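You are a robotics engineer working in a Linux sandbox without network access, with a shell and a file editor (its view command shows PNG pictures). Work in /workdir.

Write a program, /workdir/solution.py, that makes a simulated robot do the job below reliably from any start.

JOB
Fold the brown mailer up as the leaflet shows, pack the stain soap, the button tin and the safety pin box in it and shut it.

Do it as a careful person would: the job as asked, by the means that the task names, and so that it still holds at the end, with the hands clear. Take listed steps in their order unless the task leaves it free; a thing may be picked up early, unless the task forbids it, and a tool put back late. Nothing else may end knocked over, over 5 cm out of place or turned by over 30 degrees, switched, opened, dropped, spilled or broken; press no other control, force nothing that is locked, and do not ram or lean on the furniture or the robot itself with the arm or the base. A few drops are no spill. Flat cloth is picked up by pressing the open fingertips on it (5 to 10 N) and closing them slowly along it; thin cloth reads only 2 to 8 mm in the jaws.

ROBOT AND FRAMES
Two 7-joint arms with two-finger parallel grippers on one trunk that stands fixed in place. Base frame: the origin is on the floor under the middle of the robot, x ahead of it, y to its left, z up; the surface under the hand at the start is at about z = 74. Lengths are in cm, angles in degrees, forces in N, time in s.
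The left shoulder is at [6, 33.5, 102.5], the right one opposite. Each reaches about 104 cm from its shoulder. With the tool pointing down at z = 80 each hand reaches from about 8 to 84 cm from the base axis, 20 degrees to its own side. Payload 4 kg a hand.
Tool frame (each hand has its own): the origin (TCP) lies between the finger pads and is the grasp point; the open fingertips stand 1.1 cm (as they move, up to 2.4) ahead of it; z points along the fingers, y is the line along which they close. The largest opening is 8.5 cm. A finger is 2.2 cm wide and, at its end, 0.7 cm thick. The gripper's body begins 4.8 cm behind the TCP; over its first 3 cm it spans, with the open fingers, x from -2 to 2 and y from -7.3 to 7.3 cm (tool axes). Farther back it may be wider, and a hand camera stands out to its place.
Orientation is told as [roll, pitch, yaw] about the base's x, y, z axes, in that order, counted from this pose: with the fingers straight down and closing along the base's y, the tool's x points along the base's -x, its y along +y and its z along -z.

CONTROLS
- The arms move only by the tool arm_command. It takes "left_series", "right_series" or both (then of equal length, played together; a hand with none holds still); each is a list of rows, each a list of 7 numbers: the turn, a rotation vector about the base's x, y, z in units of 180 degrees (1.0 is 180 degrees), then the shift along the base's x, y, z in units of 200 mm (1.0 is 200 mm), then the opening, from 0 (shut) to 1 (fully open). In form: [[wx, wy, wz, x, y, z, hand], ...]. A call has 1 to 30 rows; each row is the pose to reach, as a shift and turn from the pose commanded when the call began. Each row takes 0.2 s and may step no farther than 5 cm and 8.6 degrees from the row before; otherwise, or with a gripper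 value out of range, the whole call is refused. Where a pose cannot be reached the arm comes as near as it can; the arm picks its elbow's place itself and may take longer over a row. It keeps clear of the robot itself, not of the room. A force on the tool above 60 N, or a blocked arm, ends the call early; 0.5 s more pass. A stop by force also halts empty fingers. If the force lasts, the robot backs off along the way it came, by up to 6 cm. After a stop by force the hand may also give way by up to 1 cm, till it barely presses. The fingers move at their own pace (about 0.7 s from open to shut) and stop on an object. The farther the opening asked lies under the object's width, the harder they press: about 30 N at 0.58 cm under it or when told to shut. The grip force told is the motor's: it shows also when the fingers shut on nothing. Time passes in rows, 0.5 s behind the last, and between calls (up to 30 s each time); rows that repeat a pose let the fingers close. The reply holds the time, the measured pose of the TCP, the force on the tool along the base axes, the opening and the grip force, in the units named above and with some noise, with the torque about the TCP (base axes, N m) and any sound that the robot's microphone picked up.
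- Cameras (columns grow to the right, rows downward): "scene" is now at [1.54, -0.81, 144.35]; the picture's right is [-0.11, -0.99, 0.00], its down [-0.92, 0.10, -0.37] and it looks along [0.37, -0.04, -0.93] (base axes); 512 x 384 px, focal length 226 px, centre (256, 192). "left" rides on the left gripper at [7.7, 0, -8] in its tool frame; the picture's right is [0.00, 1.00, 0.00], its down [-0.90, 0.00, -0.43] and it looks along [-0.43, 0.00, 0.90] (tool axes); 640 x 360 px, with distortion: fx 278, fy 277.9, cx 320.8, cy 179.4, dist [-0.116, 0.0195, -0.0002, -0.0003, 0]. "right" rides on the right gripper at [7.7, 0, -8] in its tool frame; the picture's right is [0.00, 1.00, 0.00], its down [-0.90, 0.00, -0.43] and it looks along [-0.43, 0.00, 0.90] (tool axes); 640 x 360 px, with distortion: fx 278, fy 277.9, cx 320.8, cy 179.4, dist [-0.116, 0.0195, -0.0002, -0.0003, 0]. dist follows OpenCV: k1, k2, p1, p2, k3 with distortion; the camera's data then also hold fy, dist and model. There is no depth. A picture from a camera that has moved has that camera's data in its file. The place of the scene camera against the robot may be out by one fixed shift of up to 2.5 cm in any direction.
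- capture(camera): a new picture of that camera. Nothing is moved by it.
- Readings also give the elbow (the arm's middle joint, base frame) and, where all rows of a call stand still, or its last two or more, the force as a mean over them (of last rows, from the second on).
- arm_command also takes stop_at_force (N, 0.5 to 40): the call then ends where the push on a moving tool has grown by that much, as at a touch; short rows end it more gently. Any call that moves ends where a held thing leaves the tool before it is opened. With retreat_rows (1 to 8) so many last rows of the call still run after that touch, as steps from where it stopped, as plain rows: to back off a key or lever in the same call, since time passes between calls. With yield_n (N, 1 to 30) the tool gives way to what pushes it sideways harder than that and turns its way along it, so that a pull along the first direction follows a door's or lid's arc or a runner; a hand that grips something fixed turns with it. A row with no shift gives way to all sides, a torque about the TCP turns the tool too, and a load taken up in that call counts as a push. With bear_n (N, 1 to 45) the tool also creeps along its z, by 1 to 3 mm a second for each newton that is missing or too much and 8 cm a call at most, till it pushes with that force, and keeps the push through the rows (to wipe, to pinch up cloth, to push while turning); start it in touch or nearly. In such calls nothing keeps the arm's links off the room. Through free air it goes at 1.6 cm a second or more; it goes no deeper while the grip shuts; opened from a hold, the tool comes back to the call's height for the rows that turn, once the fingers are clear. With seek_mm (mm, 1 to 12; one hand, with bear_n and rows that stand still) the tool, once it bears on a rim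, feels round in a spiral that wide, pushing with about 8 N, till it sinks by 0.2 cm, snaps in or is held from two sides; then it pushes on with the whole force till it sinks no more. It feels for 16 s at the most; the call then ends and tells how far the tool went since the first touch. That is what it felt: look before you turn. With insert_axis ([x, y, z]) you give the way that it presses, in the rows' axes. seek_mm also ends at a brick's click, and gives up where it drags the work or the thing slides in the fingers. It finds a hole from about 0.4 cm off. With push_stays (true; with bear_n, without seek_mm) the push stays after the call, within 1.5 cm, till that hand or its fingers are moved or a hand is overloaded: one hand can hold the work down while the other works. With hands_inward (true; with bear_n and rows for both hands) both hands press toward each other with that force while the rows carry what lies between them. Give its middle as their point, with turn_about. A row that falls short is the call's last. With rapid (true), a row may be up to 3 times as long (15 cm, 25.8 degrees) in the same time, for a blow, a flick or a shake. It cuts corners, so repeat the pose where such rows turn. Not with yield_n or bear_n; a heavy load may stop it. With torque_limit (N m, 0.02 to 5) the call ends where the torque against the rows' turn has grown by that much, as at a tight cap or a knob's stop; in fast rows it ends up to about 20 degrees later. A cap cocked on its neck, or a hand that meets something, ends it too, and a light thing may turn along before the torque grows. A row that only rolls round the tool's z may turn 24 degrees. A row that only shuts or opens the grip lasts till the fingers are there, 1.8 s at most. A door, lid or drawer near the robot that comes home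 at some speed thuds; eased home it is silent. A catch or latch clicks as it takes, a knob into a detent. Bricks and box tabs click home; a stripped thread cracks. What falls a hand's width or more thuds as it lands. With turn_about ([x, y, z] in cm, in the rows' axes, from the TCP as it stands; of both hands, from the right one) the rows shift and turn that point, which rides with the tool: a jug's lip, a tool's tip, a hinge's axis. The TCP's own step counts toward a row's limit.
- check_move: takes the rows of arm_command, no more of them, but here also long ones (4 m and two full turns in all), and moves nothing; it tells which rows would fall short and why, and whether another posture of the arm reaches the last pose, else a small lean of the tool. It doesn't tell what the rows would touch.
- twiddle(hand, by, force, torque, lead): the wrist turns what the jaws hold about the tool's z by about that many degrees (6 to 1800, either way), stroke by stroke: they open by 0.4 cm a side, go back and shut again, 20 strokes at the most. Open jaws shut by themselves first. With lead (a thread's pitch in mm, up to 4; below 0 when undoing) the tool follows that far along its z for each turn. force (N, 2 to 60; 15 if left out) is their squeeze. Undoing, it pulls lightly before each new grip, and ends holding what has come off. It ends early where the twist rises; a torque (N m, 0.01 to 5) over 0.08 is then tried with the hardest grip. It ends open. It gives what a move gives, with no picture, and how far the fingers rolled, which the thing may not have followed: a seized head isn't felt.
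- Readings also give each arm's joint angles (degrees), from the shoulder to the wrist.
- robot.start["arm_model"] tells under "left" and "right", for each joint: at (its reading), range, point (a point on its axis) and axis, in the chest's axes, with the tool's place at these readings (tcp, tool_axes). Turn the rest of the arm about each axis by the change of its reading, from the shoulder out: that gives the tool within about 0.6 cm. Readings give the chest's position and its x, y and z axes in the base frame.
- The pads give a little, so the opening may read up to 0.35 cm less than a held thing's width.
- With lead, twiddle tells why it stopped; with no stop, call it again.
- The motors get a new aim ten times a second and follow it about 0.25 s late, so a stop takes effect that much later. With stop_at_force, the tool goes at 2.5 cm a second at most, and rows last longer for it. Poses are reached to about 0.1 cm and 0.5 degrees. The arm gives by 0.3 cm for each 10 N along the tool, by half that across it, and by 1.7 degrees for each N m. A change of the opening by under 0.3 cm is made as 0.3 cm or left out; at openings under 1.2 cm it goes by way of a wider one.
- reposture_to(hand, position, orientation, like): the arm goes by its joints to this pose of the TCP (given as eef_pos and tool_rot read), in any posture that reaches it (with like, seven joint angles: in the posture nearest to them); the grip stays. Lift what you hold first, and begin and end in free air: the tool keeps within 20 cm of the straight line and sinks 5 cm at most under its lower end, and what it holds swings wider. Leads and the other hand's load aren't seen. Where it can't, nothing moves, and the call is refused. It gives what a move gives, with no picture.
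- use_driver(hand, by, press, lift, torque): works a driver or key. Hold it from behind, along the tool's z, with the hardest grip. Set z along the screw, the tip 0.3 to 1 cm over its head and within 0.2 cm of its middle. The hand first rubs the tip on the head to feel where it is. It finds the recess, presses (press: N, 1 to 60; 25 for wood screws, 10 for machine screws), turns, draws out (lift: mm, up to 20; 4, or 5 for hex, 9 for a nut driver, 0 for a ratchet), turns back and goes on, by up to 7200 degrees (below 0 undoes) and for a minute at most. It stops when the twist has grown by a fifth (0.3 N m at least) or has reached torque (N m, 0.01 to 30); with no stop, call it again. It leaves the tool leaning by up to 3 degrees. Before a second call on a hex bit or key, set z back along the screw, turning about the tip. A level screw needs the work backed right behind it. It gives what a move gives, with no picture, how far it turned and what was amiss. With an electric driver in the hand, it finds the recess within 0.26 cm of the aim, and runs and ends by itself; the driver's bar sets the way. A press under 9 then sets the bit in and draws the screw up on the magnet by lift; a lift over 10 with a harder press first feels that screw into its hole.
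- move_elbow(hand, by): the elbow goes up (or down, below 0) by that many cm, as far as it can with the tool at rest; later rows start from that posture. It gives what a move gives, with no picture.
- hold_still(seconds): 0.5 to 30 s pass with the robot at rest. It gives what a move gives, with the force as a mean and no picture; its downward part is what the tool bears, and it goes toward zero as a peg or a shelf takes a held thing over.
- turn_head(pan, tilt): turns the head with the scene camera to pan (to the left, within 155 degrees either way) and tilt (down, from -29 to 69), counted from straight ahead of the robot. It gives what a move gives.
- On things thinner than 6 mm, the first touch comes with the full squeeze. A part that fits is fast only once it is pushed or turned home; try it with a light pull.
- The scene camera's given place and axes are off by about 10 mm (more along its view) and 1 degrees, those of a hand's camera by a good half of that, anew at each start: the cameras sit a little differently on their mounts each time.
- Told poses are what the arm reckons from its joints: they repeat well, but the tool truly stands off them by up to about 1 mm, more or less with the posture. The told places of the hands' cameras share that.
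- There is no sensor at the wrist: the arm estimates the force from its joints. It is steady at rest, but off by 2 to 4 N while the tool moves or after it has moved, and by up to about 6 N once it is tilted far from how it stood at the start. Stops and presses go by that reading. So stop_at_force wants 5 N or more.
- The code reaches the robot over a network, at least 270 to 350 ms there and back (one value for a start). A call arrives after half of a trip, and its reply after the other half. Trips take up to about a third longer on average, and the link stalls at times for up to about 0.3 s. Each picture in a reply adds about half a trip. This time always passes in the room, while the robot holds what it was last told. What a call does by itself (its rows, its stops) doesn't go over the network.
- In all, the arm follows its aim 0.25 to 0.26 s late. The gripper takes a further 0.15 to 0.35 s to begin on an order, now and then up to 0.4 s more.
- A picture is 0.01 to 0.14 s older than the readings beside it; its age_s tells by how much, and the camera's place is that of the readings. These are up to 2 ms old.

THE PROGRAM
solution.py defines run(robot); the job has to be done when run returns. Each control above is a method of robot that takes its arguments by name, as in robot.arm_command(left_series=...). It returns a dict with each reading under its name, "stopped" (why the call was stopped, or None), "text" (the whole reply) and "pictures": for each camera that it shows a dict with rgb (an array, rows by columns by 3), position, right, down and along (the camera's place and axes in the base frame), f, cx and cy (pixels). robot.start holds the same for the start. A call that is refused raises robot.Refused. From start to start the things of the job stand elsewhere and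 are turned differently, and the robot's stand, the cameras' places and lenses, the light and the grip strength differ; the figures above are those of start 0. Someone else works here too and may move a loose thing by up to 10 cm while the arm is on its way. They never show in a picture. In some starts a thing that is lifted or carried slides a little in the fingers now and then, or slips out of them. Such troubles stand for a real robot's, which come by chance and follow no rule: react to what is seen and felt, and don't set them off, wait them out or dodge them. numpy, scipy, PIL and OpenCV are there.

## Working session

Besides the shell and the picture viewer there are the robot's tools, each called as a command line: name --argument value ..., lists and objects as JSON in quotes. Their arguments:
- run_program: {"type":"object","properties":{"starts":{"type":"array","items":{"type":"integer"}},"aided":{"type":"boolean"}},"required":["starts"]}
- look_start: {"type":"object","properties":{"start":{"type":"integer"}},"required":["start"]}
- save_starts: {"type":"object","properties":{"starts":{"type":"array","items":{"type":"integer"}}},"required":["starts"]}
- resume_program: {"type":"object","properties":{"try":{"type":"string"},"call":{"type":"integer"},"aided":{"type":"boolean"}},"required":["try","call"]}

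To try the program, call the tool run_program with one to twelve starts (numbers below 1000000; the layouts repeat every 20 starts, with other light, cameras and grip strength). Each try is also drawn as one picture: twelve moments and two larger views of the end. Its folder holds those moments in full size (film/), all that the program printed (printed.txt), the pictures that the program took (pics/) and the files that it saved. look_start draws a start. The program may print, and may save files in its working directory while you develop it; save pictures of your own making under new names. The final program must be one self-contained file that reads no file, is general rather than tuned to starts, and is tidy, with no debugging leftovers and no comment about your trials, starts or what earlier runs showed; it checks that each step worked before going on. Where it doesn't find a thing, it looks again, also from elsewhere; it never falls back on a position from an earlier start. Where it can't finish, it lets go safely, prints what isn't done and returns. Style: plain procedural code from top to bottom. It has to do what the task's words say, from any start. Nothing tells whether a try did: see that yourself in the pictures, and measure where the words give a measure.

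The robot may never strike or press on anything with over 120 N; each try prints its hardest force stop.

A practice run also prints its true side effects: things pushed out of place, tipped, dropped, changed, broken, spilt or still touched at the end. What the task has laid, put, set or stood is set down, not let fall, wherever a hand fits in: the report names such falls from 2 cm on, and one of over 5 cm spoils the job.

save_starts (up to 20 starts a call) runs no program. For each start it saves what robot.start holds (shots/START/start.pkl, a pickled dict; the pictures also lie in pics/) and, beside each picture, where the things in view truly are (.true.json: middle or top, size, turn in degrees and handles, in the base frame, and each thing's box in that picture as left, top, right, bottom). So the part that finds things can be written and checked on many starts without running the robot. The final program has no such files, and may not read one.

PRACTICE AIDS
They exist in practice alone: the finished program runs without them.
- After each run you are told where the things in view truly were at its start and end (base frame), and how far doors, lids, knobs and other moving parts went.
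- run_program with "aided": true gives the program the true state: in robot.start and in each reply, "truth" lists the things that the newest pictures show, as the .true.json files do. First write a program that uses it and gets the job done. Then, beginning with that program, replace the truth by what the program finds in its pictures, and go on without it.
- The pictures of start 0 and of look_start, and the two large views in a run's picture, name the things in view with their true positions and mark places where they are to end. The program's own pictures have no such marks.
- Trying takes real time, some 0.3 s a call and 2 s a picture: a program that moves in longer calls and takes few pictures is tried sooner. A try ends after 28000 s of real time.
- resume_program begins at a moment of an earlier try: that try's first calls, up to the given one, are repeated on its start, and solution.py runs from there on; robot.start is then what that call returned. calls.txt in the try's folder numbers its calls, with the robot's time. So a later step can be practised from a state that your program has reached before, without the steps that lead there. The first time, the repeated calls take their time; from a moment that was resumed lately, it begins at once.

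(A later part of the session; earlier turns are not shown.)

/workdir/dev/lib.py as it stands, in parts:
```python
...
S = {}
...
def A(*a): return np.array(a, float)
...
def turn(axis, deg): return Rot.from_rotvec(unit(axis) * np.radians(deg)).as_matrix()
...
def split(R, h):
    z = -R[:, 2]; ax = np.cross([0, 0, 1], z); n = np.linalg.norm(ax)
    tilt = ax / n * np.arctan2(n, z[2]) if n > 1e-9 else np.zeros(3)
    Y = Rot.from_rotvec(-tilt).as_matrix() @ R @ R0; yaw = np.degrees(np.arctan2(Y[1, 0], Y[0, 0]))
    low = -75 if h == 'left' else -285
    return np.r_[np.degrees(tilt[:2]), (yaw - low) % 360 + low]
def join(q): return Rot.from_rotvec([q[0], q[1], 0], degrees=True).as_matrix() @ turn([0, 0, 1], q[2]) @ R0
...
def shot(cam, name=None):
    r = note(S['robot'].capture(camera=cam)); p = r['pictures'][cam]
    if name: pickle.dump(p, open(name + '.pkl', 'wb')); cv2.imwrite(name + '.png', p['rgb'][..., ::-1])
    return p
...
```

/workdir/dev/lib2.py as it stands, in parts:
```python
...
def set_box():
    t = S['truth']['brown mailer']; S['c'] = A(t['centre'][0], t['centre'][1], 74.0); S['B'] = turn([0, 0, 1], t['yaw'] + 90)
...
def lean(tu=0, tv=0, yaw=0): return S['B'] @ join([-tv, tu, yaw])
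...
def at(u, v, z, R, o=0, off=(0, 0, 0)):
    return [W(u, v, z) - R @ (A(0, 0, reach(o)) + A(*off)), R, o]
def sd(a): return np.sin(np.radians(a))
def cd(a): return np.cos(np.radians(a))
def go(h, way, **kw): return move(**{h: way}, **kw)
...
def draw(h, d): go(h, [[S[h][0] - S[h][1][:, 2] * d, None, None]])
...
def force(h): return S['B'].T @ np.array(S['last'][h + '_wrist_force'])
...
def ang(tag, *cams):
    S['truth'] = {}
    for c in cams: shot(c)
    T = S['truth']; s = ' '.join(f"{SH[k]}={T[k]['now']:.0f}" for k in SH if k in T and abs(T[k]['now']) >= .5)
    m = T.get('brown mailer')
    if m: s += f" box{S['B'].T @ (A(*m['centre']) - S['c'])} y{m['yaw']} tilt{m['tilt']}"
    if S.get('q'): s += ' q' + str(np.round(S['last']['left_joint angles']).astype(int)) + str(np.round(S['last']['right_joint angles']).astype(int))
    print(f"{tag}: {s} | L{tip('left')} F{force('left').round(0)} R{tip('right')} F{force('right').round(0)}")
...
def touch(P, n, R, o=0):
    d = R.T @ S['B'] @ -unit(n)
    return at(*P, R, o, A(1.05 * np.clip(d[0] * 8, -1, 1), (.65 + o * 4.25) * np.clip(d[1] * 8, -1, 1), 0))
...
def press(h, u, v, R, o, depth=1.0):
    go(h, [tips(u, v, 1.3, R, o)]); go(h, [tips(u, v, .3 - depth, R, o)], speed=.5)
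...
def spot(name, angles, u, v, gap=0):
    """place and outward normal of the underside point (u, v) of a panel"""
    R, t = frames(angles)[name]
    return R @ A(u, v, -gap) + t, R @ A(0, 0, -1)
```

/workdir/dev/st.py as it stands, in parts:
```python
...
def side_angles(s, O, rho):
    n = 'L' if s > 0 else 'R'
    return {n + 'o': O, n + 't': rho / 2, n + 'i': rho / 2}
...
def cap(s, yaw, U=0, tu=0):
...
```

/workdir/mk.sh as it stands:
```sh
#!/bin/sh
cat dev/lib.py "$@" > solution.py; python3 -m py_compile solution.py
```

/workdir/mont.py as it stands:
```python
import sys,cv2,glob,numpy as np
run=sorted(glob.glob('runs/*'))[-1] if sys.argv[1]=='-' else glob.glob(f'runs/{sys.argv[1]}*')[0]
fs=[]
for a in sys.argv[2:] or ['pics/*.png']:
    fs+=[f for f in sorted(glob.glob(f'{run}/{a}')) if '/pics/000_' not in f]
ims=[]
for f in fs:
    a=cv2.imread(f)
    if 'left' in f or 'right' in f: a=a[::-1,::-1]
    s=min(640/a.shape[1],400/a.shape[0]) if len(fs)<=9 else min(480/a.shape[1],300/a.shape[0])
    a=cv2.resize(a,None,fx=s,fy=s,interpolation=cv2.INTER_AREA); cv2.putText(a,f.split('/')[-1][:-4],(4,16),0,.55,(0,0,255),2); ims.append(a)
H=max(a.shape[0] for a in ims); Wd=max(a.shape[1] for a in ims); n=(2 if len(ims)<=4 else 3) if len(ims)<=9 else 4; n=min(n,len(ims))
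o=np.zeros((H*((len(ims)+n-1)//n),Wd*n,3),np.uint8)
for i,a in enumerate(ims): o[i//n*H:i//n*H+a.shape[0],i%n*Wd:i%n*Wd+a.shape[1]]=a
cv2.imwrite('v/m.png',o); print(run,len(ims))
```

View /workdir/runs/022_start15/film.png

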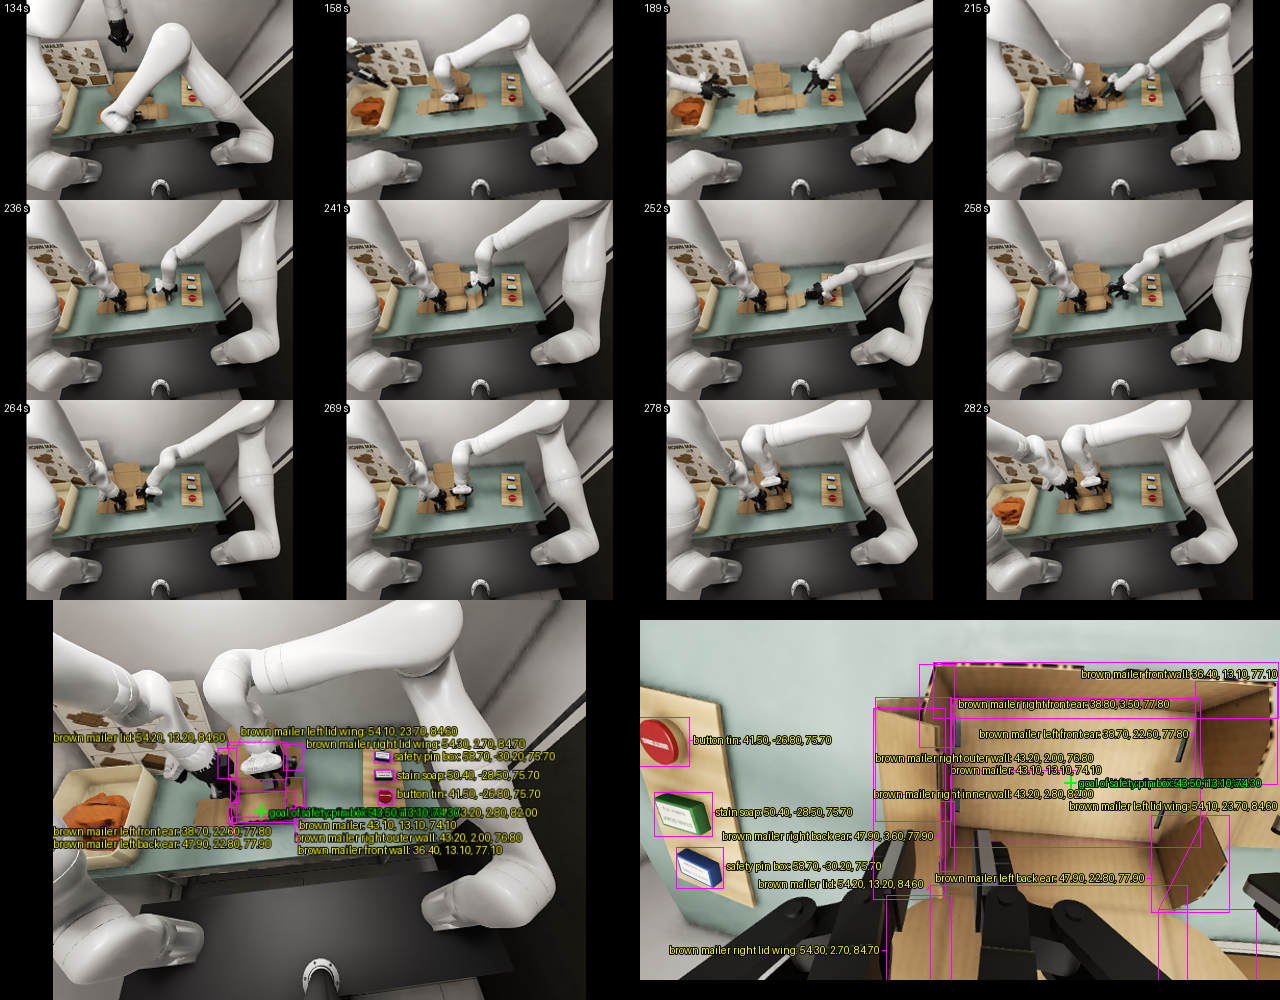

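```bash
cd /workdir
cat > dev/e9.py <<'E'
def main(robot):
    set_box(); s = -1; k = -1; nm = 'Rfe'; h = 'right'
    RL = lean(-3, 10, 270)
    go('left', [at(-2.5, 5, 14, lean(0, 0, 200), .25), at(-.5, 6, 14, RL, .25)]); press('left', -.5, 5.5, RL, .25)
    R = lean(-5 * k, 45 * s, 125 * s); RV = lean(0, 0, 0)
    def pt(E, gap=0): return touch(*spot(nm, {'B': 66, 'F': 66, nm: E}, k * 7.8, s * 12.7, gap), R)
    def a(tag):
        shot('scene'); shot('right'); T = S['truth']; print(tag, T['right front ear']['now'], T['front wall']['now'])
    def back(v):
        go(h, [at(-2.5, -6, 12, RV), at(-2.5, -6, 4.5, RV)]); go(h, [at(-2.5, v, 4.5, RV)] * 2, speed=1); a('back at')
        go(h, [at(-2.5, -6, 4.5, RV), at(-2.5, -6, 12, RV), at(-3, -16, 12, R)]); a('  rest')
    def fold(e):
        go(h, [at(-3, -18, 10, R), at(-3, -17, 4, R), pt(60, 1)] + [pt(E) for E in range(60, e + 1, 5)] + [pt(e)]); a('fold at')
        go(h, [pt(E) for E in range(e, 59, -20)] + [at(k * 3, s * 17, 4, R), at(k * 3, s * 20, 10, R), at(-3, -16, 12, R)]); a('  rest')
    go(h, [at(-3, -16, 12, R)]); a('start')
    fold(120); back(-10); fold(120); back(-9.5); fold(120); fold(120)
E
./mk.sh dev/lib2.py dev/st.py dev/e9.py
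```

```text
(no output)
```

resume_program --try "021_start15" --call 94 --aided true

```text
start 15: the program ran to its end; ended at 303 s after 44 calls; force stops 0; side effects: kit box is still touched; picture: runs/023_start15/film.png
truly, at the start (base frame, cm): brown mailer middle [37.6, 12.8, 74.1], turned -92.0 degrees; stain soap middle [50.4, -28.5, 75.7], turned -97.0 degrees; brown mailer inside top [38.0, 12.8, 74.3], turned -92.0 degrees; button tin middle [41.5, -26.8, 75.7], turned -101.0 degrees; safety pin box middle [58.7, -30.2, 75.7], turned -106.0 degrees; brown mailer back wall middle [46.4, 12.6, 74.1], turned to -0.0 degrees (shut 90.0, open 0.0); brown mailer right back ear middle [46.0, 1.1, 74.1], turned to 0.0 degrees (shut 90.0, open 0.0); brown mailer right outer wall middle [37.3, 0.3, 74.1], turned to -0.0 degrees (shut 90.0, open 0.0); brown mailer lid middle [55.1, 12.4, 74.1], turned to -0.0 degrees (shut 90.0, open 0.0); brown mailer right lid wing middle [54.8, 1.8, 74.1], turned to 0.0 degrees (shut 90.0, open 0.0); goods board middle [50.4, -28.5, 74.4], turned -101.0 degrees; brown mailer right wall top middle [37.2, -3.2, 74.1], turned to 0.0 degrees (shut 90.0, open 0.0); brown mailer right inner wall middle [37.1, -6.6, 74.1], turned to 0.0 degrees (shut 90.0, open 0.0); brown mailer left back ear middle [46.6, 24.1, 74.1], turned to 0.0 degrees (shut 90.0, open 0.0); brown mailer front wall middle [28.8, 13.1, 74.1], turned to 0.0 degrees (shut 90.0, open 0.0); brown mailer right front ear middle [28.6, 1.6, 74.1], turned to -0.0 degrees (shut 90.0, open 0.0)
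truly, at the end (base frame, cm): brown mailer middle [43.1, 13.3, 74.1], turned -90.0 degrees; stain soap middle [50.4, -28.5, 75.7], turned -97.0 degrees; brown mailer inside top [43.5, 13.3, 74.3], turned -90.0 degrees; button tin middle [41.5, -26.8, 75.7], turned -101.0 degrees; safety pin box middle [58.7, -30.2, 75.7], turned -106.0 degrees; brown mailer left front ear middle [38.4, 22.7, 77.9], turned to 78.5 degrees (shut 90.0, open 0.0); brown mailer left back ear middle [47.8, 23.0, 77.9], turned to 73.8 degrees (shut 90.0, open 0.0); brown mailer front wall middle [36.1, 13.2, 77.0], turned to 65.8 degrees (shut 90.0, open 0.0); brown mailer left outer wall middle [43.0, 25.8, 74.2], turned to 0.1 degrees (shut 90.0, open 0.0); brown mailer back wall middle [50.1, 13.3, 77.0], turned to 65.2 degrees (shut 90.0, open 0.0); brown mailer left wall top middle [43.0, 29.2, 74.2], turned to -0.0 degrees (shut 90.0, open 0.0); brown mailer right front ear middle [38.5, 3.7, 77.9], turned to 76.3 degrees (shut 90.0, open 0.0); brown mailer right wall top middle [43.2, -2.7, 74.2], turned to -0.0 degrees (shut 90.0, open 0.0); brown mailer right inner wall middle [43.2, -6.2, 74.2], turned to -0.0 degrees (shut 90.0, open 0.0); brown mailer right outer wall middle [43.1, 0.8, 74.2], turned to 0.0 degrees (shut 90.0, open 0.0); brown mailer right back ear middle [47.8, 3.7, 77.9], turned to 77.6 degrees (shut 90.0, open 0.0)
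truly, parts that move: brown mailer back wall turns from 90 (shut) to 0 (open) degrees: -0 at the start, -0 to 65.2 on the way, 65.2 at the end; brown mailer right back ear turns from 90 (shut) to 0 (open) degrees: 0 at the start, 0 to 77.6 on the way, 77.6 at the end; brown mailer right outer wall turns from 90 (shut) to 0 (open) degrees: -0 at the start, -0 to 0.1 on the way, 0 at the end; brown mailer lid turns from 90 (shut) to 0 (open) degrees: -0 at the start, -3.3 to -0 on the way, -3.3 at the end; brown mailer right lid wing turns from 90 (shut) to 0 (open) degrees: 0 at the start, 0 to 0 on the way, 0 at the end; brown mailer right wall top turns from 90 (shut) to 0 (open) degrees: 0 at the start, 0 to 0 on the way, -0 at the end; brown mailer right inner wall turns from 90 (shut) to 0 (open) degrees: 0 at the start, 0 to 0 on the way, -0 at the end; brown mailer left back ear turns from 90 (shut) to 0 (open) degrees: 0 at the start, 0 to 73.8 on the way, 73.8 at the end
start 76.2 67.2
fold at 118.7 66.8
  rest 76.3 66.8
back at 61.3 66.8
  rest 61.3 66.8
fold at 118.8 66.3
  rest 76.3 66.3
back at 66.7 66.3
  rest 66.7 66.3
fold at 119.4 66.0
  rest 76.3 66.0
fold at 119.2 65.8
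  rest 76.3 65.8
```

```bash
cd /workdir
cat >> dev/st.py <<'E'
def ear_press(s, yaw, top=92):
    h = 'left' if s > 0 else 'right'; R = lean(0, 0, yaw)
    def pt(a, dz=0):
        u = 5.65 + 5.2 * cd(a) - 3.9 * sd(a); z = .15 + 5.2 * sd(a) + 3.9 * cd(a)
        return at(0, s * 9.8, z + dz, R, 2 * (u - .65) / 8.5)
    go(h, [pt(66, 8), pt(66, 1), pt(66, 1)]); go(h, [pt(66, -.25)] * 2, speed=.3); ang('touch', 'scene', h)
    for a in np.linspace(66, top, 6)[1:]:
        r = go(h, [pt(a, -.3)] * 4); ang(f'{a:.0f} w{r[h + "_gripper_width"]}', 'scene')
    go(h, [pt(top, -.6)] * 2); ang('firm', 'scene', h)
E
cat > dev/e10.py <<'E'
def main(robot):
    set_box(); s = -1; n = 'R'; h = 'right'; U = 0
    go('right', [at(0, -16, 20, lean(0, -20, 0), .8)])
    go('left', [at(0, 9, 16, lean(0, 0, 270), .8)])
    ear_press(1, 270)
E
./mk.sh dev/lib2.py dev/st.py dev/e10.py; tail -3 runs/022_start15/calls.txt | cut -c1-200
```

```text
134 280.5 s capture
135 281.0 s capture
136 281.4 s capture
```

resume_program --try "022_start15" --call 134 --aided true

```text
start 15: the program ran to its end; ended at 308 s after 19 calls; force stops 0; side effects: kit box left front ear is still touched; kit box left back ear is still touched; kit box left dust is still touched; picture: runs/024_start15/film.png
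truly, at the start (base frame, cm): brown mailer middle [37.6, 12.8, 74.1], turned -92.0 degrees; stain soap middle [50.4, -28.5, 75.7], turned -97.0 degrees; brown mailer inside top [38.0, 12.8, 74.3], turned -92.0 degrees; button tin middle [41.5, -26.8, 75.7], turned -101.0 degrees; safety pin box middle [58.7, -30.2, 75.7], turned -106.0 degrees; brown mailer back wall middle [46.4, 12.6, 74.1], turned to -0.0 degrees (shut 90.0, open 0.0); brown mailer right back ear middle [46.0, 1.1, 74.1], turned to 0.0 degrees (shut 90.0, open 0.0); brown mailer right outer wall middle [37.3, 0.3, 74.1], turned to -0.0 degrees (shut 90.0, open 0.0); brown mailer lid middle [55.1, 12.4, 74.1], turned to -0.0 degrees (shut 90.0, open 0.0); brown mailer right lid wing middle [54.8, 1.8, 74.1], turned to 0.0 degrees (shut 90.0, open 0.0); goods board middle [50.4, -28.5, 74.4], turned -101.0 degrees; brown mailer right wall top middle [37.2, -3.2, 74.1], turned to 0.0 degrees (shut 90.0, open 0.0); brown mailer right inner wall middle [37.1, -6.6, 74.1], turned to 0.0 degrees (shut 90.0, open 0.0); brown mailer left back ear middle [46.6, 24.1, 74.1], turned to 0.0 degrees (shut 90.0, open 0.0); brown mailer front wall middle [28.8, 13.1, 74.1], turned to 0.0 degrees (shut 90.0, open 0.0); brown mailer right front ear middle [28.6, 1.6, 74.1], turned to -0.0 degrees (shut 90.0, open 0.0)
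truly, at the end (base frame, cm): brown mailer middle [43.1, 13.1, 74.2], turned -90.0 degrees; stain soap middle [50.4, -28.5, 75.7], turned -97.0 degrees; brown mailer inside top [43.5, 13.1, 74.3], turned -90.0 degrees; button tin middle [41.5, -26.8, 75.7], turned -101.0 degrees; safety pin box middle [58.7, -30.2, 75.7], turned -106.0 degrees; brown mailer left back ear middle [46.2, 22.8, 77.1], turned to 73.9 degrees (shut 90.0, open 0.0); brown mailer left front ear middle [39.9, 22.6, 77.1], turned to 78.7 degrees (shut 90.0, open 0.0); brown mailer left outer wall middle [43.1, 25.6, 74.2], turned to 0.4 degrees (shut 90.0, open 0.0); brown mailer left lid wing middle [49.5, 23.7, 85.9], turned to -0.7 degrees (shut 90.0, open 0.0); brown mailer left wall top middle [43.0, 29.1, 74.2], turned to -0.0 degrees (shut 90.0, open 0.0); brown mailer back wall middle [48.7, 13.1, 77.3], turned to 91.6 degrees (shut 90.0, open 0.0); brown mailer left inner wall middle [43.0, 32.5, 74.2], turned to -0.0 degrees (shut 90.0, open 0.0); brown mailer front wall middle [37.5, 13.1, 77.3], turned to 91.2 degrees (shut 90.0, open 0.0); brown mailer lid middle [49.5, 13.2, 85.9], turned to -11.0 degrees (shut 90.0, open 0.0); brown mailer right lid wing middle [49.5, 2.6, 85.9], turned to 0.0 degrees (shut 90.0, open 0.0); brown mailer right inner wall middle [43.2, 1.9, 81.9], turned to 48.5 degrees (shut 90.0, open 0.0)
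truly, parts that move: brown mailer back wall turns from 90 (shut) to 0 (open) degrees: -0 at the start, -0 to 91.6 on the way, 91.6 at the end; brown mailer right back ear turns from 90 (shut) to 0 (open) degrees: 0 at the start, 0 to 115.2 on the way, 77.6 at the end; brown mailer right outer wall turns from 90 (shut) to 0 (open) degrees: -0 at the start, -0 to 100.6 on the way, 56.6 at the end; brown mailer lid turns from 90 (shut) to 0 (open) degrees: -0 at the start, -11 to -0 on the way, -11 at the end; brown mailer right lid wing turns from 90 (shut) to 0 (open) degrees: 0 at the start, 0 to 0 on the way, 0 at the end; brown mailer right wall top turns from 90 (shut) to 0 (open) degrees: 0 at the start, 0 to 71.8 on the way, 36.2 at the end; brown mailer right inner wall turns from 90 (shut) to 0 (open) degrees: 0 at the start, 0 to 86.5 on the way, 48.5 at the end; brown mailer left back ear turns from 90 (shut) to 0 (open) degrees: 0 at the start, 0 to 74 on the way, 73.9 at the end
touch: F=70 B=65 LID=-3 Lfe=79 Lbe=74 Rt=36 Ri=48 box[0.  0.  0.1] y-90.0 tilt0 | L[0.08 9.81 6.4 ] F[-0. -1.  7.] R[ -0.01 -15.93  20.02] F[ 1. -0. -1.]
71 w5.97: F=77 B=72 LID=-3 Lfe=78 Lbe=74 Ri=48 box[0.  0.  0.1] y-90.0 tilt0 | L[0.07 9.84 6.2 ] F[-0.  0.  7.] R[ -0.01 -15.93  20.02] F[ 1. -0. -1.]
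76 w4.72: F=82 B=77 LID=-3 Lfe=78 Lbe=73 Ri=48 box[0.  0.  0.2] y-90.0 tilt0 | L[0.05 9.85 6.03] F[-0. -1.  6.] R[ -0.01 -15.93  20.02] F[ 1.  0. -1.]
82 w3.73: F=86 B=82 LID=-3 Lfe=78 Lbe=74 Ri=48 box[0.  0.  0.1] y-90.0 tilt0 | L[0.06 9.81 5.76] F[ 0. -1.  5.] R[ -0.01 -15.93  20.02] F[ 1.  0. -1.]
87 w2.71: F=91 B=86 LID=-3 Lfe=79 Lbe=74 Ri=48 box[0.  0.  0.2] y-90.0 tilt0 | L[0.   9.78 5.44] F[ 0. -1.  6.] R[ -0.01 -15.93  20.02] F[ 1. -0. -1.]
92 w1.68: F=89 B=90 LID=-8 Lfe=79 Lbe=74 Lw=-1 Ri=48 box[0.  0.  0.2] y-90.0 tilt0 | L[0.1  9.81 5.14] F[ 1. -2.  6.] R[ -0.01 -15.93  20.02] F[ 1.  0. -1.]
firm: F=91 B=92 LID=-11 Lfe=79 Lbe=74 Lw=-1 Ri=48 box[0.  0.  0.2] y-90.0 tilt0 | L[0.2  9.79 4.98] F[ 0. -1. 10.] R[ -0.01 -15.93  20.03] F[ 1. -0. -1.]
```

```bash
cd /workdir
cat >> dev/st.py <<'E'
def roll(s, yaw, U=0, tu=0):
    h = 'left' if s > 0 else 'right'; n = 'L' if s > 0 else 'R'
    def inner(P, l, w, side):
        R = S['B'] @ turn([0, 1, 0], tu) @ join([-s * l, 0, yaw]); y = R[:, 1] * np.sign(R[:, 1] @ S['B'] @ A(0, s, 0)); o = w / 8.5
        p, _, _ = at(*P, R, o); return [p + y * (w / 2 + side), R, o]
    def one(O, rho, d, l, w, side): return inner(spot(n + 'i', side_angles(s, O, rho), U, s * (16.3 + d))[0], l, w, side)
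    def two(O, rho, d, r):
        a = side_angles(s, O, rho); I = spot(n + 'i', a, U, s * (16.3 + d))[0]; Q = spot(n + 'o', a, U, s * (9.3 + r))[0]; k = Q - I
        return inner(I, np.degrees(np.arctan2(-k[2], s * k[1])), np.linalg.norm(k), 0)
    g = one(57, 85, 4.1, 32, 7.5, .3)
    go(h, [[g[0] - g[1][:, 2] * 8, g[1], g[2]], g]); ang('on', 'scene', h)
    go(h, [one(65, 100, 4.3, 30, 7, 0)], speed=1); ang('65 100', 'scene', h)
    for k in ((75, 108, 4.5, 3.4), (86, 115, 4.5, 3), (90, 140, 4.5, 2.2), (90, 165, 4.5, 2), (90, 180, 4.5, 2)):
        g = two(*k); r = go(h, [g, g, g], speed=1); ang(f'{k} w{r[h + "_gripper_width"]} f{r[h + "_gripper_force"]}', 'scene', h)
        if 'sound' in r['text'] or 'click' in r['text']: print([l for l in r['text'].split('\n') if 'click' in l or 'sound' in l])
    r = go(h, [[None, None, 0]] * 4); ang(f'shut w{r[h + "_gripper_width"]} f{r[h + "_gripper_force"]}', 'scene', h); print([l for l in r['text'].split('\n') if 'click' in l or 'sound' in l])
    go(h, [[None, None, .3]] * 3); ang('open', 'scene', h); draw(h, 10); ang('out', 'scene', h)
E
cat > dev/e11.py <<'E'
def main(robot):
    shot('scene'); set_box()
    roll(-1, 0)
    draw('left', 10); ang('free', 'scene', 'left', 'right')
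E
./mk.sh dev/lib2.py dev/st.py dev/e11.py; tail -3 runs/024_start15/calls.txt | cut -c1-200
```

```text
151 306.8 s arm_command
152 307.1 s capture
153 307.6 s capture
```

resume_program --try "024_start15" --call 152 --aided true

```text
start 15: the program ran to its end; ended at 339 s after 35 calls; force stops 0; side effects: none; picture: runs/025_start15/film.png
truly, at the start (base frame, cm): brown mailer middle [37.6, 12.8, 74.1], turned -92.0 degrees; stain soap middle [50.4, -28.5, 75.7], turned -97.0 degrees; brown mailer inside top [38.0, 12.8, 74.3], turned -92.0 degrees; button tin middle [41.5, -26.8, 75.7], turned -101.0 degrees; safety pin box middle [58.7, -30.2, 75.7], turned -106.0 degrees; brown mailer back wall middle [46.4, 12.6, 74.1], turned to -0.0 degrees (shut 90.0, open 0.0); brown mailer right back ear middle [46.0, 1.1, 74.1], turned to 0.0 degrees (shut 90.0, open 0.0); brown mailer right outer wall middle [37.3, 0.3, 74.1], turned to -0.0 degrees (shut 90.0, open 0.0); brown mailer lid middle [55.1, 12.4, 74.1], turned to -0.0 degrees (shut 90.0, open 0.0); brown mailer right lid wing middle [54.8, 1.8, 74.1], turned to 0.0 degrees (shut 90.0, open 0.0); goods board middle [50.4, -28.5, 74.4], turned -101.0 degrees; brown mailer right wall top middle [37.2, -3.2, 74.1], turned to 0.0 degrees (shut 90.0, open 0.0); brown mailer right inner wall middle [37.1, -6.6, 74.1], turned to 0.0 degrees (shut 90.0, open 0.0); brown mailer left back ear middle [46.6, 24.1, 74.1], turned to 0.0 degrees (shut 90.0, open 0.0); brown mailer front wall middle [28.8, 13.1, 74.1], turned to 0.0 degrees (shut 90.0, open 0.0); brown mailer right front ear middle [28.6, 1.6, 74.1], turned to -0.0 degrees (shut 90.0, open 0.0)
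truly, at the end (base frame, cm): brown mailer middle [43.3, 12.3, 74.1], turned -89.0 degrees; stain soap middle [50.4, -28.5, 75.7], turned -97.0 degrees; brown mailer inside top [43.7, 12.3, 74.3], turned -89.0 degrees; button tin middle [41.5, -26.8, 75.7], turned -101.0 degrees; safety pin box middle [58.7, -30.2, 75.7], turned -106.0 degrees; brown mailer right inner wall middle [43.5, 2.6, 81.0], turned to 68.6 degrees (shut 90.0, open 0.0); brown mailer right wall top middle [43.5, -0.4, 79.8], turned to 37.0 degrees (shut 90.0, open 0.0); brown mailer right front ear middle [39.4, 2.7, 77.7], turned to 77.5 degrees (shut 90.0, open 0.0); brown mailer right back ear middle [47.9, 2.9, 77.9], turned to 77.7 degrees (shut 90.0, open 0.0); brown mailer right lid wing middle [54.0, 2.0, 84.9], turned to 0.0 degrees (shut 90.0, open 0.0); brown mailer left lid wing middle [53.5, 23.1, 84.9], turned to -0.8 degrees (shut 90.0, open 0.0); brown mailer right outer wall middle [43.5, 1.3, 76.8], turned to 57.0 degrees (shut 90.0, open 0.0); brown mailer lid middle [53.7, 12.5, 84.9], turned to -5.6 degrees (shut 90.0, open 0.0); brown mailer left front ear middle [39.0, 21.8, 77.7], turned to 76.9 degrees (shut 90.0, open 0.0); brown mailer left back ear middle [47.6, 22.2, 77.8], turned to 71.9 degrees (shut 90.0, open 0.0); brown mailer front wall middle [36.8, 12.2, 77.2], turned to 74.5 degrees (shut 90.0, open 0.0)
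truly, parts that move: brown mailer back wall turns from 90 (shut) to 0 (open) degrees: -0 at the start, -0 to 91.6 on the way, 91.6 at the end; brown mailer right back ear turns from 90 (shut) to 0 (open) degrees: 0 at the start, 0 to 90 on the way, 77.7 at the end; brown mailer right outer wall turns from 90 (shut) to 0 (open) degrees: -0 at the start, -0 to 90.4 on the way, 57 at the end; brown mailer lid turns from 90 (shut) to 0 (open) degrees: -0 at the start, -11 to -0 on the way, -5.6 at the end; brown mailer right lid wing turns from 90 (shut) to 0 (open) degrees: 0 at the start, 0 to 0 on the way, 0 at the end; brown mailer right wall top turns from 90 (shut) to 0 (open) degrees: 0 at the start, 0 to 65 on the way, 37 at the end; brown mailer right inner wall turns from 90 (shut) to 0 (open) degrees: 0 at the start, 0 to 118.7 on the way, 68.6 at the end; brown mailer left back ear turns from 90 (shut) to 0 (open) degrees: 0 at the start, 0 to 75.2 on the way, 71.9 at the end
on: Lfe=79 Lbe=74 Lw=-1 Rfe=88 Rbe=88 Ro=51 Rt=40 Ri=52 box[0.  0.  0.2] y-90.0 tilt0 | L[0.16 9.79 4.91] F[ 1. -2.  9.] R[  0.   -12.96   6.57] F[ 2. -0. -0.]
65 100: Lfe=79 Lbe=74 Lw=-1 Rfe=88 Rbe=89 Ro=63 Rt=44 Ri=57 box[0.  0.  0.2] y-90.0 tilt0 | L[0.15 9.79 4.91] F[ 1. -2.  9.] R[ -0.03 -10.62   6.  ] F[ 2. -1.  0.]
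(75, 108, 4.5, 3.4) w5.45 f0.6: Lfe=79 Lbe=74 Lw=-1 Rfe=89 Rbe=89 Ro=74 Rt=47 Ri=61 box[0.  0.  0.1] y-90.0 tilt0 | L[0.16 9.79 4.9 ] F[ 1. -2.  9.] R[-0.05 -8.21  5.04] F[ 2. -1. -0.]
(86, 115, 4.5, 3) w5.21 f1.0: Lfe=79 Lbe=74 Lw=-1 Rfe=89 Rbe=89 Ro=84 Rt=49 Ri=67 box[0.  0.  0.1] y-90.0 tilt0 | L[0.17 9.79 4.93] F[ 1. -2.  9.] R[-0.01 -7.4   4.29] F[ 3. -3.  1.]
(90, 140, 4.5, 2.2) w3.99 f2.7: Lfe=79 Lbe=74 Lw=-1 Rfe=89 Rbe=89 Ro=88 Rt=58 Ri=81 box[0.  0.  0.1] y-90.0 tilt0 | L[0.17 9.79 4.94] F[ 1. -2.  9.] R[-0.   -7.58  3.01] F[ 1. -3.  2.]
(90, 165, 4.5, 2) w2.15 f1.7: Lfe=79 Lbe=74 Lw=-1 Rfe=90 Rbe=90 Ro=89 Rt=64 Ri=100 box[0.  0.  0.1] y-90.0 tilt0 | L[0.17 9.78 4.95] F[ 1. -2.  9.] R[-0.03 -8.43  2.2 ] F[ 1. -1.  2.]
(90, 180, 4.5, 2) w1.39 f14.0: Lfe=79 Lbe=74 Lo=1 Lw=-1 Rfe=90 Rbe=90 Ro=90 Rt=65 Ri=115 box[0.1 0.  0.2] y-90.0 tilt1 | L[0.15 9.83 4.95] F[ 0. -1. 10.] R[ 0.09 -9.17  2.17] F[-1. -5.  1.]
shut w1.32 f32.7: Lfe=79 Lbe=74 Lo=1 Lw=-1 Rfe=90 Rbe=90 Ro=90 Rt=61 Ri=119 box[0.1 0.  0.3] y-90.0 tilt1 | L[0.14 9.84 4.93] F[ 0. -0.  9.] R[ 0.11 -9.09  2.28] F[-0. -6.  3.]
[]
open: Lfe=80 Lbe=75 Lo=2 Lw=-1 Rfe=90 Rbe=90 Ro=90 Rt=59 Ri=110 box[0.1 0.  0.3] y-89.0 tilt1 | L[0.14 9.75 4.93] F[-0. -1.  9.] R[ 0.1  -8.96  2.53] F[ 1.  1. -0.]
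out: Lfe=78 Lbe=74 Lo=18 Lw=-1 Rfe=89 Rbe=88 Ro=81 Rt=38 Ri=69 box[ 0.  -0.9  3.1] y-90.0 tilt18 | L[0.08 9.86 4.72] F[ 1. -0.  5.] R[ 0.   -7.49 12.09] F[ 0. -4. -2.]
free: F=74 LID=-6 Lfe=77 Lbe=72 Lw=-1 Rfe=78 Rbe=78 Ro=57 Rt=37 Ri=69 box[ 0.2 -0.8  0.1] y-89.0 tilt0 | L[-0.1   9.84 14.58] F[ 0. -1. -0.] R[ 0.   -7.41 11.99] F[ 0. -3. -2.]
```

```bash
cd /workdir && sed -n 168,190p runs/025_start15/calls.txt | tr '\n' ';'; ls runs/025_start15/pics | tr '\n' ' '; python3 mont.py 025 'pics/*right.png'
```

```text
168 321.2 s capture;169 323.0 s arm_command;170 323.4 s capture;171 323.9 s capture;172 325.8 s arm_command;173 326.2 s capture;174 326.8 s capture;175 328.8 s arm_command;176 329.1 s capture;177 329.6 s capture;178 332.5 s arm_command;179 332.8 s capture;180 333.3 s capture;181 334.9 s arm_command;182 335.2 s capture;183 335.8 s capture;184 337.3 s arm_command;185 337.7 s capture;186 338.1 s capture;187 338.7 s capture;193_scene.json 193_scene.png 194_scene.json 194_scene.png 196_scene.json 196_scene.png 197_right.json 197_right.png 199_scene.json 199_scene.png 200_right.json 200_right.png 202_scene.json 202_scene.png 203_right.json 203_right.png 205_scene.json 205_scene.png 206_right.json 206_right.png 208_scene.json 208_scene.png 209_right.json 209_right.png 211_scene.json 211_scene.png 212_right.json 212_right.png 214_scene.json 214_scene.png 215_right.json 215_right.png 217_scene.json 217_scene.png 218_right.json 218_right.png 220_scene.json 220_scene.png 221_right.json 221_right.png 223_scene.json 223_scene.png 224_right.json 224_right.png 226_scene.json 226_scene.png 227_left.json 227_left.png 228_right.json 228_right.png runs/025_start15 11
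```

View /workdir/v/m.png

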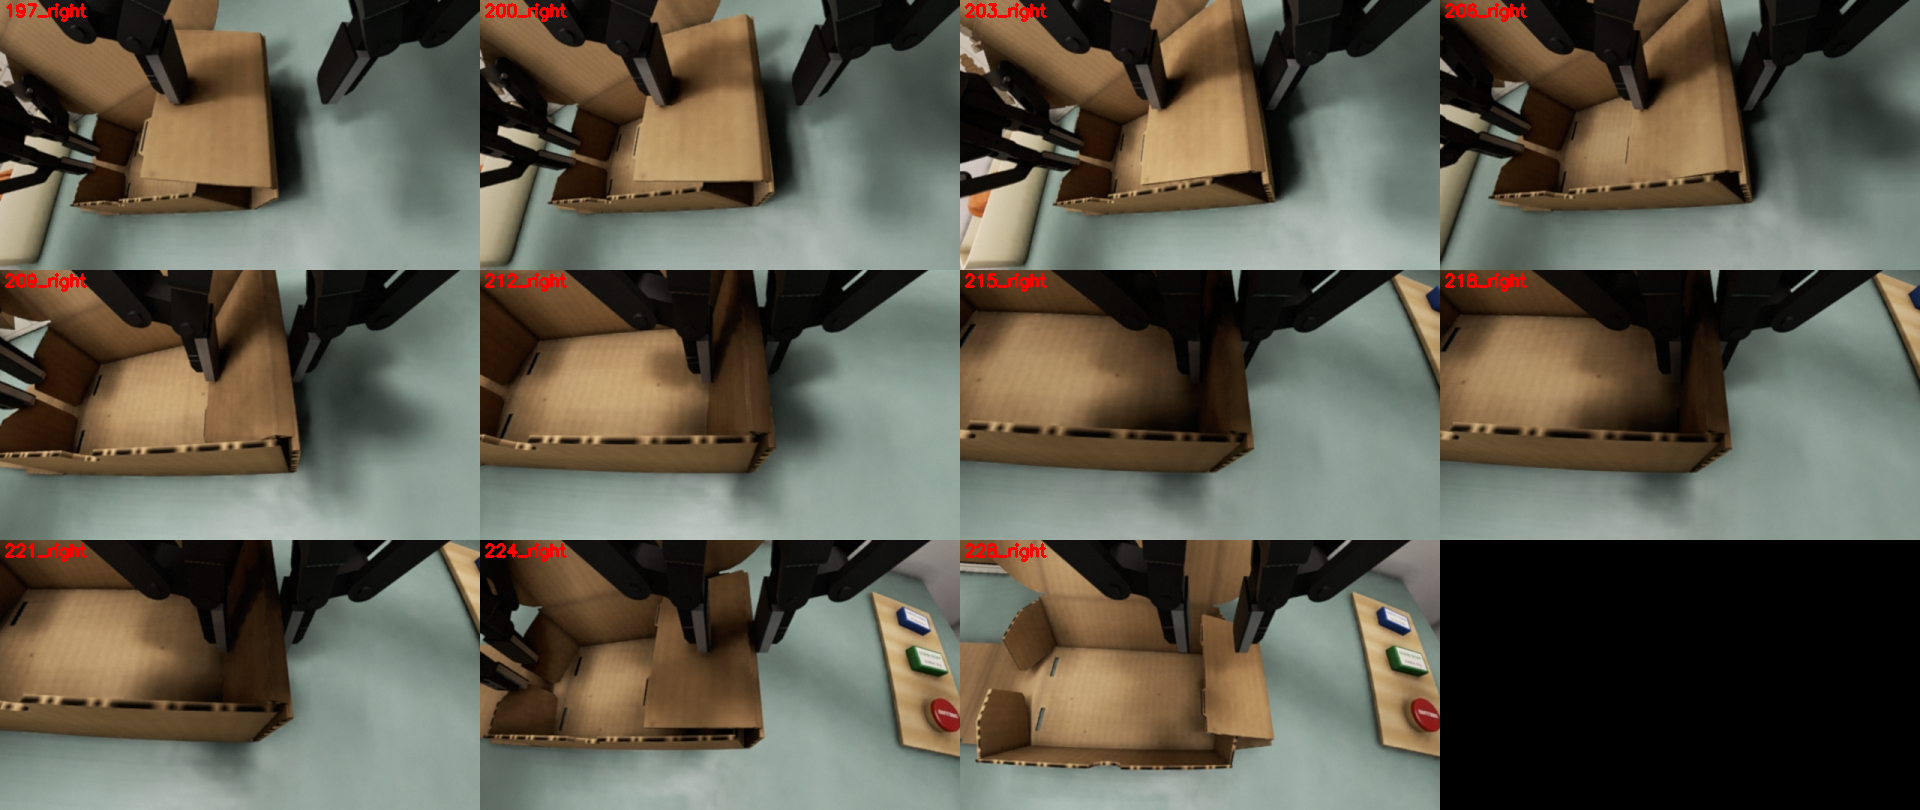

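```bash
cd /workdir
cat >> dev/lib2.py <<'E'
def heard(r): return [l for l in r['text'].split('\n') if not l.startswith(('left', 'right', 'time', 'chest', 'head'))]
def st(tag, h, r): ang(f'{tag} w{r[h + "_gripper_width"]} f{r[h + "_gripper_force"]} {heard(r)}', 'scene', h)
E
cat > dev/e12.py <<'E'
def main(robot):
    shot('scene'); set_box(); h = 'right'; R = lean(0, 0, 0)
    def g(z, w): return at(0, -9.45 + max(w, .9) / 2, z, R, w / 8.5)
    st('sq', h, go(h, [g(2.4, 1.6)] * 4, speed=.5))
    st('1.1', h, go(h, [g(2.4, 1.1)] * 6))
    st('0.8', h, go(h, [g(2.4, .8)] * 6))
    for z in (2, 1.6, 1.2, .8): st(f'z{z}', h, go(h, [g(z, .8)] * 2, speed=.2))
    st('shut', h, go(h, [g(.8, 0)] * 5))
    st('open', h, go(h, [g(.8, 2.5)] * 5))
E
./mk.sh dev/lib2.py dev/st.py dev/e12.py
```

```text
(no output)
```

resume_program --try "025_start15" --call 173 --aided true

```text
start 15: the program ran to its end; ended at 353 s after 28 calls; force stops 0; side effects: kit box left front ear is still touched; kit box left back ear is still touched; kit box right inner is still touched; kit box left dust is still touched; kit box right side is still touched; picture: runs/026_start15/film.png
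truly, at the start (base frame, cm): brown mailer middle [37.6, 12.8, 74.1], turned -92.0 degrees; stain soap middle [50.4, -28.5, 75.7], turned -97.0 degrees; brown mailer inside top [38.0, 12.8, 74.3], turned -92.0 degrees; button tin middle [41.5, -26.8, 75.7], turned -101.0 degrees; safety pin box middle [58.7, -30.2, 75.7], turned -106.0 degrees; brown mailer back wall middle [46.4, 12.6, 74.1], turned to -0.0 degrees (shut 90.0, open 0.0); brown mailer right back ear middle [46.0, 1.1, 74.1], turned to 0.0 degrees (shut 90.0, open 0.0); brown mailer right outer wall middle [37.3, 0.3, 74.1], turned to -0.0 degrees (shut 90.0, open 0.0); brown mailer lid middle [55.1, 12.4, 74.1], turned to -0.0 degrees (shut 90.0, open 0.0); brown mailer right lid wing middle [54.8, 1.8, 74.1], turned to 0.0 degrees (shut 90.0, open 0.0); goods board middle [50.4, -28.5, 74.4], turned -101.0 degrees; brown mailer right wall top middle [37.2, -3.2, 74.1], turned to 0.0 degrees (shut 90.0, open 0.0); brown mailer right inner wall middle [37.1, -6.6, 74.1], turned to 0.0 degrees (shut 90.0, open 0.0); brown mailer left back ear middle [46.6, 24.1, 74.1], turned to 0.0 degrees (shut 90.0, open 0.0); brown mailer front wall middle [28.8, 13.1, 74.1], turned to 0.0 degrees (shut 90.0, open 0.0); brown mailer right front ear middle [28.6, 1.6, 74.1], turned to -0.0 degrees (shut 90.0, open 0.0)
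truly, at the end (base frame, cm): brown mailer middle [43.1, 13.3, 74.1], turned -90.0 degrees; stain soap middle [50.4, -28.5, 75.7], turned -97.0 degrees; brown mailer inside top [43.5, 13.3, 74.3], turned -90.0 degrees; button tin middle [41.5, -26.8, 75.7], turned -101.0 degrees; safety pin box middle [58.7, -30.2, 75.7], turned -106.0 degrees; brown mailer right inner wall middle [43.2, 5.4, 77.8], turned to 106.6 degrees (shut 90.0, open 0.0); brown mailer right outer wall middle [43.2, 4.0, 77.3], turned to 90.2 degrees (shut 90.0, open 0.0); brown mailer right front ear middle [40.1, 4.3, 77.1], turned to 89.7 degrees (shut 90.0, open 0.0); brown mailer right back ear middle [46.2, 4.3, 77.1], turned to 89.8 degrees (shut 90.0, open 0.0); brown mailer right wall top middle [43.2, 4.3, 80.6], turned to 57.4 degrees (shut 90.0, open 0.0); brown mailer left back ear middle [46.3, 22.9, 77.1], turned to 75.1 degrees (shut 90.0, open 0.0); brown mailer left front ear middle [40.0, 22.7, 77.1], turned to 80.2 degrees (shut 90.0, open 0.0); brown mailer left outer wall middle [43.1, 25.8, 74.2], turned to 0.5 degrees (shut 90.0, open 0.0); brown mailer left lid wing middle [49.5, 23.8, 85.9], turned to -0.7 degrees (shut 90.0, open 0.0); brown mailer left wall top middle [43.1, 29.3, 74.2], turned to -0.1 degrees (shut 90.0, open 0.0); brown mailer front wall middle [37.6, 13.3, 77.3], turned to 91.4 degrees (shut 90.0, open 0.0)
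truly, parts that move: brown mailer back wall turns from 90 (shut) to 0 (open) degrees: -0 at the start, -0 to 91.6 on the way, 91.4 at the end; brown mailer right back ear turns from 90 (shut) to 0 (open) degrees: 0 at the start, 0 to 90 on the way, 89.8 at the end; brown mailer right outer wall turns from 90 (shut) to 0 (open) degrees: -0 at the start, -0 to 90.4 on the way, 90.2 at the end; brown mailer lid turns from 90 (shut) to 0 (open) degrees: -0 at the start, -11 to -0 on the way, -11 at the end; brown mailer right lid wing turns from 90 (shut) to 0 (open) degrees: 0 at the start, 0 to 0 on the way, 0 at the end; brown mailer right wall top turns from 90 (shut) to 0 (open) degrees: 0 at the start, 0 to 65 on the way, 57.4 at the end; brown mailer right inner wall turns from 90 (shut) to 0 (open) degrees: 0 at the start, 0 to 117.2 on the way, 106.6 at the end; brown mailer left back ear turns from 90 (shut) to 0 (open) degrees: 0 at the start, 0 to 75.1 on the way, 75.1 at the end
sq w1.68 f2.2 []: Lfe=79 Lbe=74 Lo=1 Lw=-1 Rfe=90 Rbe=90 Ro=90 Rt=61 Ri=108 box[-0.1  0.1  0.2] y-90.0 tilt0 | L[0.04 9.82 4.95] F[ 0. -1.  9.] R[-0.1  -8.5   2.27] F[ 1. -4. -2.]
1.1 w1.16 f1.9 []: Lfe=80 Lbe=75 Lo=1 Lw=-1 Rfe=90 Rbe=90 Ro=90 Rt=62 Ri=114 box[-0.1  0.1  0.2] y-90.0 tilt0 | L[0.03 9.77 4.96] F[-0. -2.  9.] R[-0.12 -8.8   2.23] F[ 2. -2.  0.]
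0.8 w0.92 f5.1 []: Lfe=80 Lbe=75 Lo=1 Lw=-1 Rfe=90 Rbe=90 Ro=90 Rt=62 Ri=117 box[-0.1  0.1  0.2] y-90.0 tilt0 | L[0.03 9.78 4.96] F[-0. -1. 10.] R[-0.13 -8.9   2.21] F[ 1. -3.  1.]
z2 w0.92 f5.2 []: Lfe=80 Lbe=75 Lo=1 Lw=-1 Rfe=90 Rbe=90 Ro=90 Rt=62 Ri=117 box[-0.1  0.1  0.1] y-90.0 tilt0 | L[0.02 9.78 4.96] F[-0. -2.  9.] R[-0.12 -8.9   2.17] F[-2. -4.  6.]
z1.6 w0.96 f5.6 []: Lfe=80 Lbe=75 Lo=1 Lw=-1 Rfe=90 Rbe=90 Ro=90 Rt=63 Ri=117 box[-0.1  0.1  0.1] y-90.0 tilt0 | L[0.02 9.79 4.96] F[-0. -2.  9.] R[-0.06 -8.88  1.86] F[ 0. -5.  6.]
z1.2 w0.96 f5.7 []: Lfe=80 Lbe=75 Lo=1 Lw=-1 Rfe=90 Rbe=90 Ro=90 Rt=63 Ri=117 box[-0.1  0.1  0.1] y-90.0 tilt0 | L[0.02 9.79 4.96] F[-0. -1.  9.] R[-0.02 -8.89  1.43] F[ 0. -3.  7.]
z0.8 w0.96 f5.1 []: B=91 Lfe=80 Lbe=75 Lo=1 Lw=-1 Rfe=90 Rbe=90 Ro=90 Rt=63 Ri=117 box[-0.1  0.1  0.1] y-90.0 tilt0 | L[0.02 9.79 4.96] F[-0. -1.  9.] R[ 0.01 -8.89  1.08] F[ 1. -4.  7.]
shut w0.92 f33.1 []: B=91 Lfe=80 Lbe=75 Lo=1 Lw=-1 Rfe=90 Rbe=90 Ro=90 Rt=63 Ri=117 box[-0.1  0.1  0.1] y-90.0 tilt0 | L[0.02 9.79 4.95] F[-0. -1. 10.] R[-0.01 -8.89  0.99] F[ 1. -4.  7.]
open w2.51 f0.9 []: F=91 Lfe=80 Lbe=75 Lo=0 Lw=-1 Rfe=90 Rbe=90 Ro=90 Rt=57 Ri=107 box[-0.1  0.2  0.1] y-90.0 tilt0 | L[0.02 9.8  4.95] F[-0. -1.  9.] R[-0.09 -8.04  0.68] F[ 2. -3.  0.]
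```

```bash
cd /workdir && cat > dev/e12.py <<'E'
def main(robot):
    shot('scene'); set_box(); h = 'right'
    def g(z, w, p=30, u=2): return at(u, -9.45 + max(w, .9) / 2, z, lean(-p, 0, 0), w / 8.5)
    st('sq', h, go(h, [g(2.4, 1.6, 0, 0), g(2.6, 1.6)] + [g(2.6, 1.6)] * 2, speed=.5, spin=4))
    st('1.0', h, go(h, [g(2.6, 1.)] * 6))
    for z in (2.2, 1.8, 1.5, 1.2, .9, .6, .3):
        r = go(h, [g(z, 1.)] * 2, speed=.2); st(f'z{z}', h, r)
        if force(h)[2] > 35: break
    st('shut', h, go(h, [[None, None, 0]] * 5))
    st('open', h, go(h, [[None, None, .3]] * 5))
    st('up', h, go(h, [g(3, 2.5)] * 2))
E
./mk.sh dev/lib2.py dev/st.py dev/e12.py
```

```text
(no output)
```

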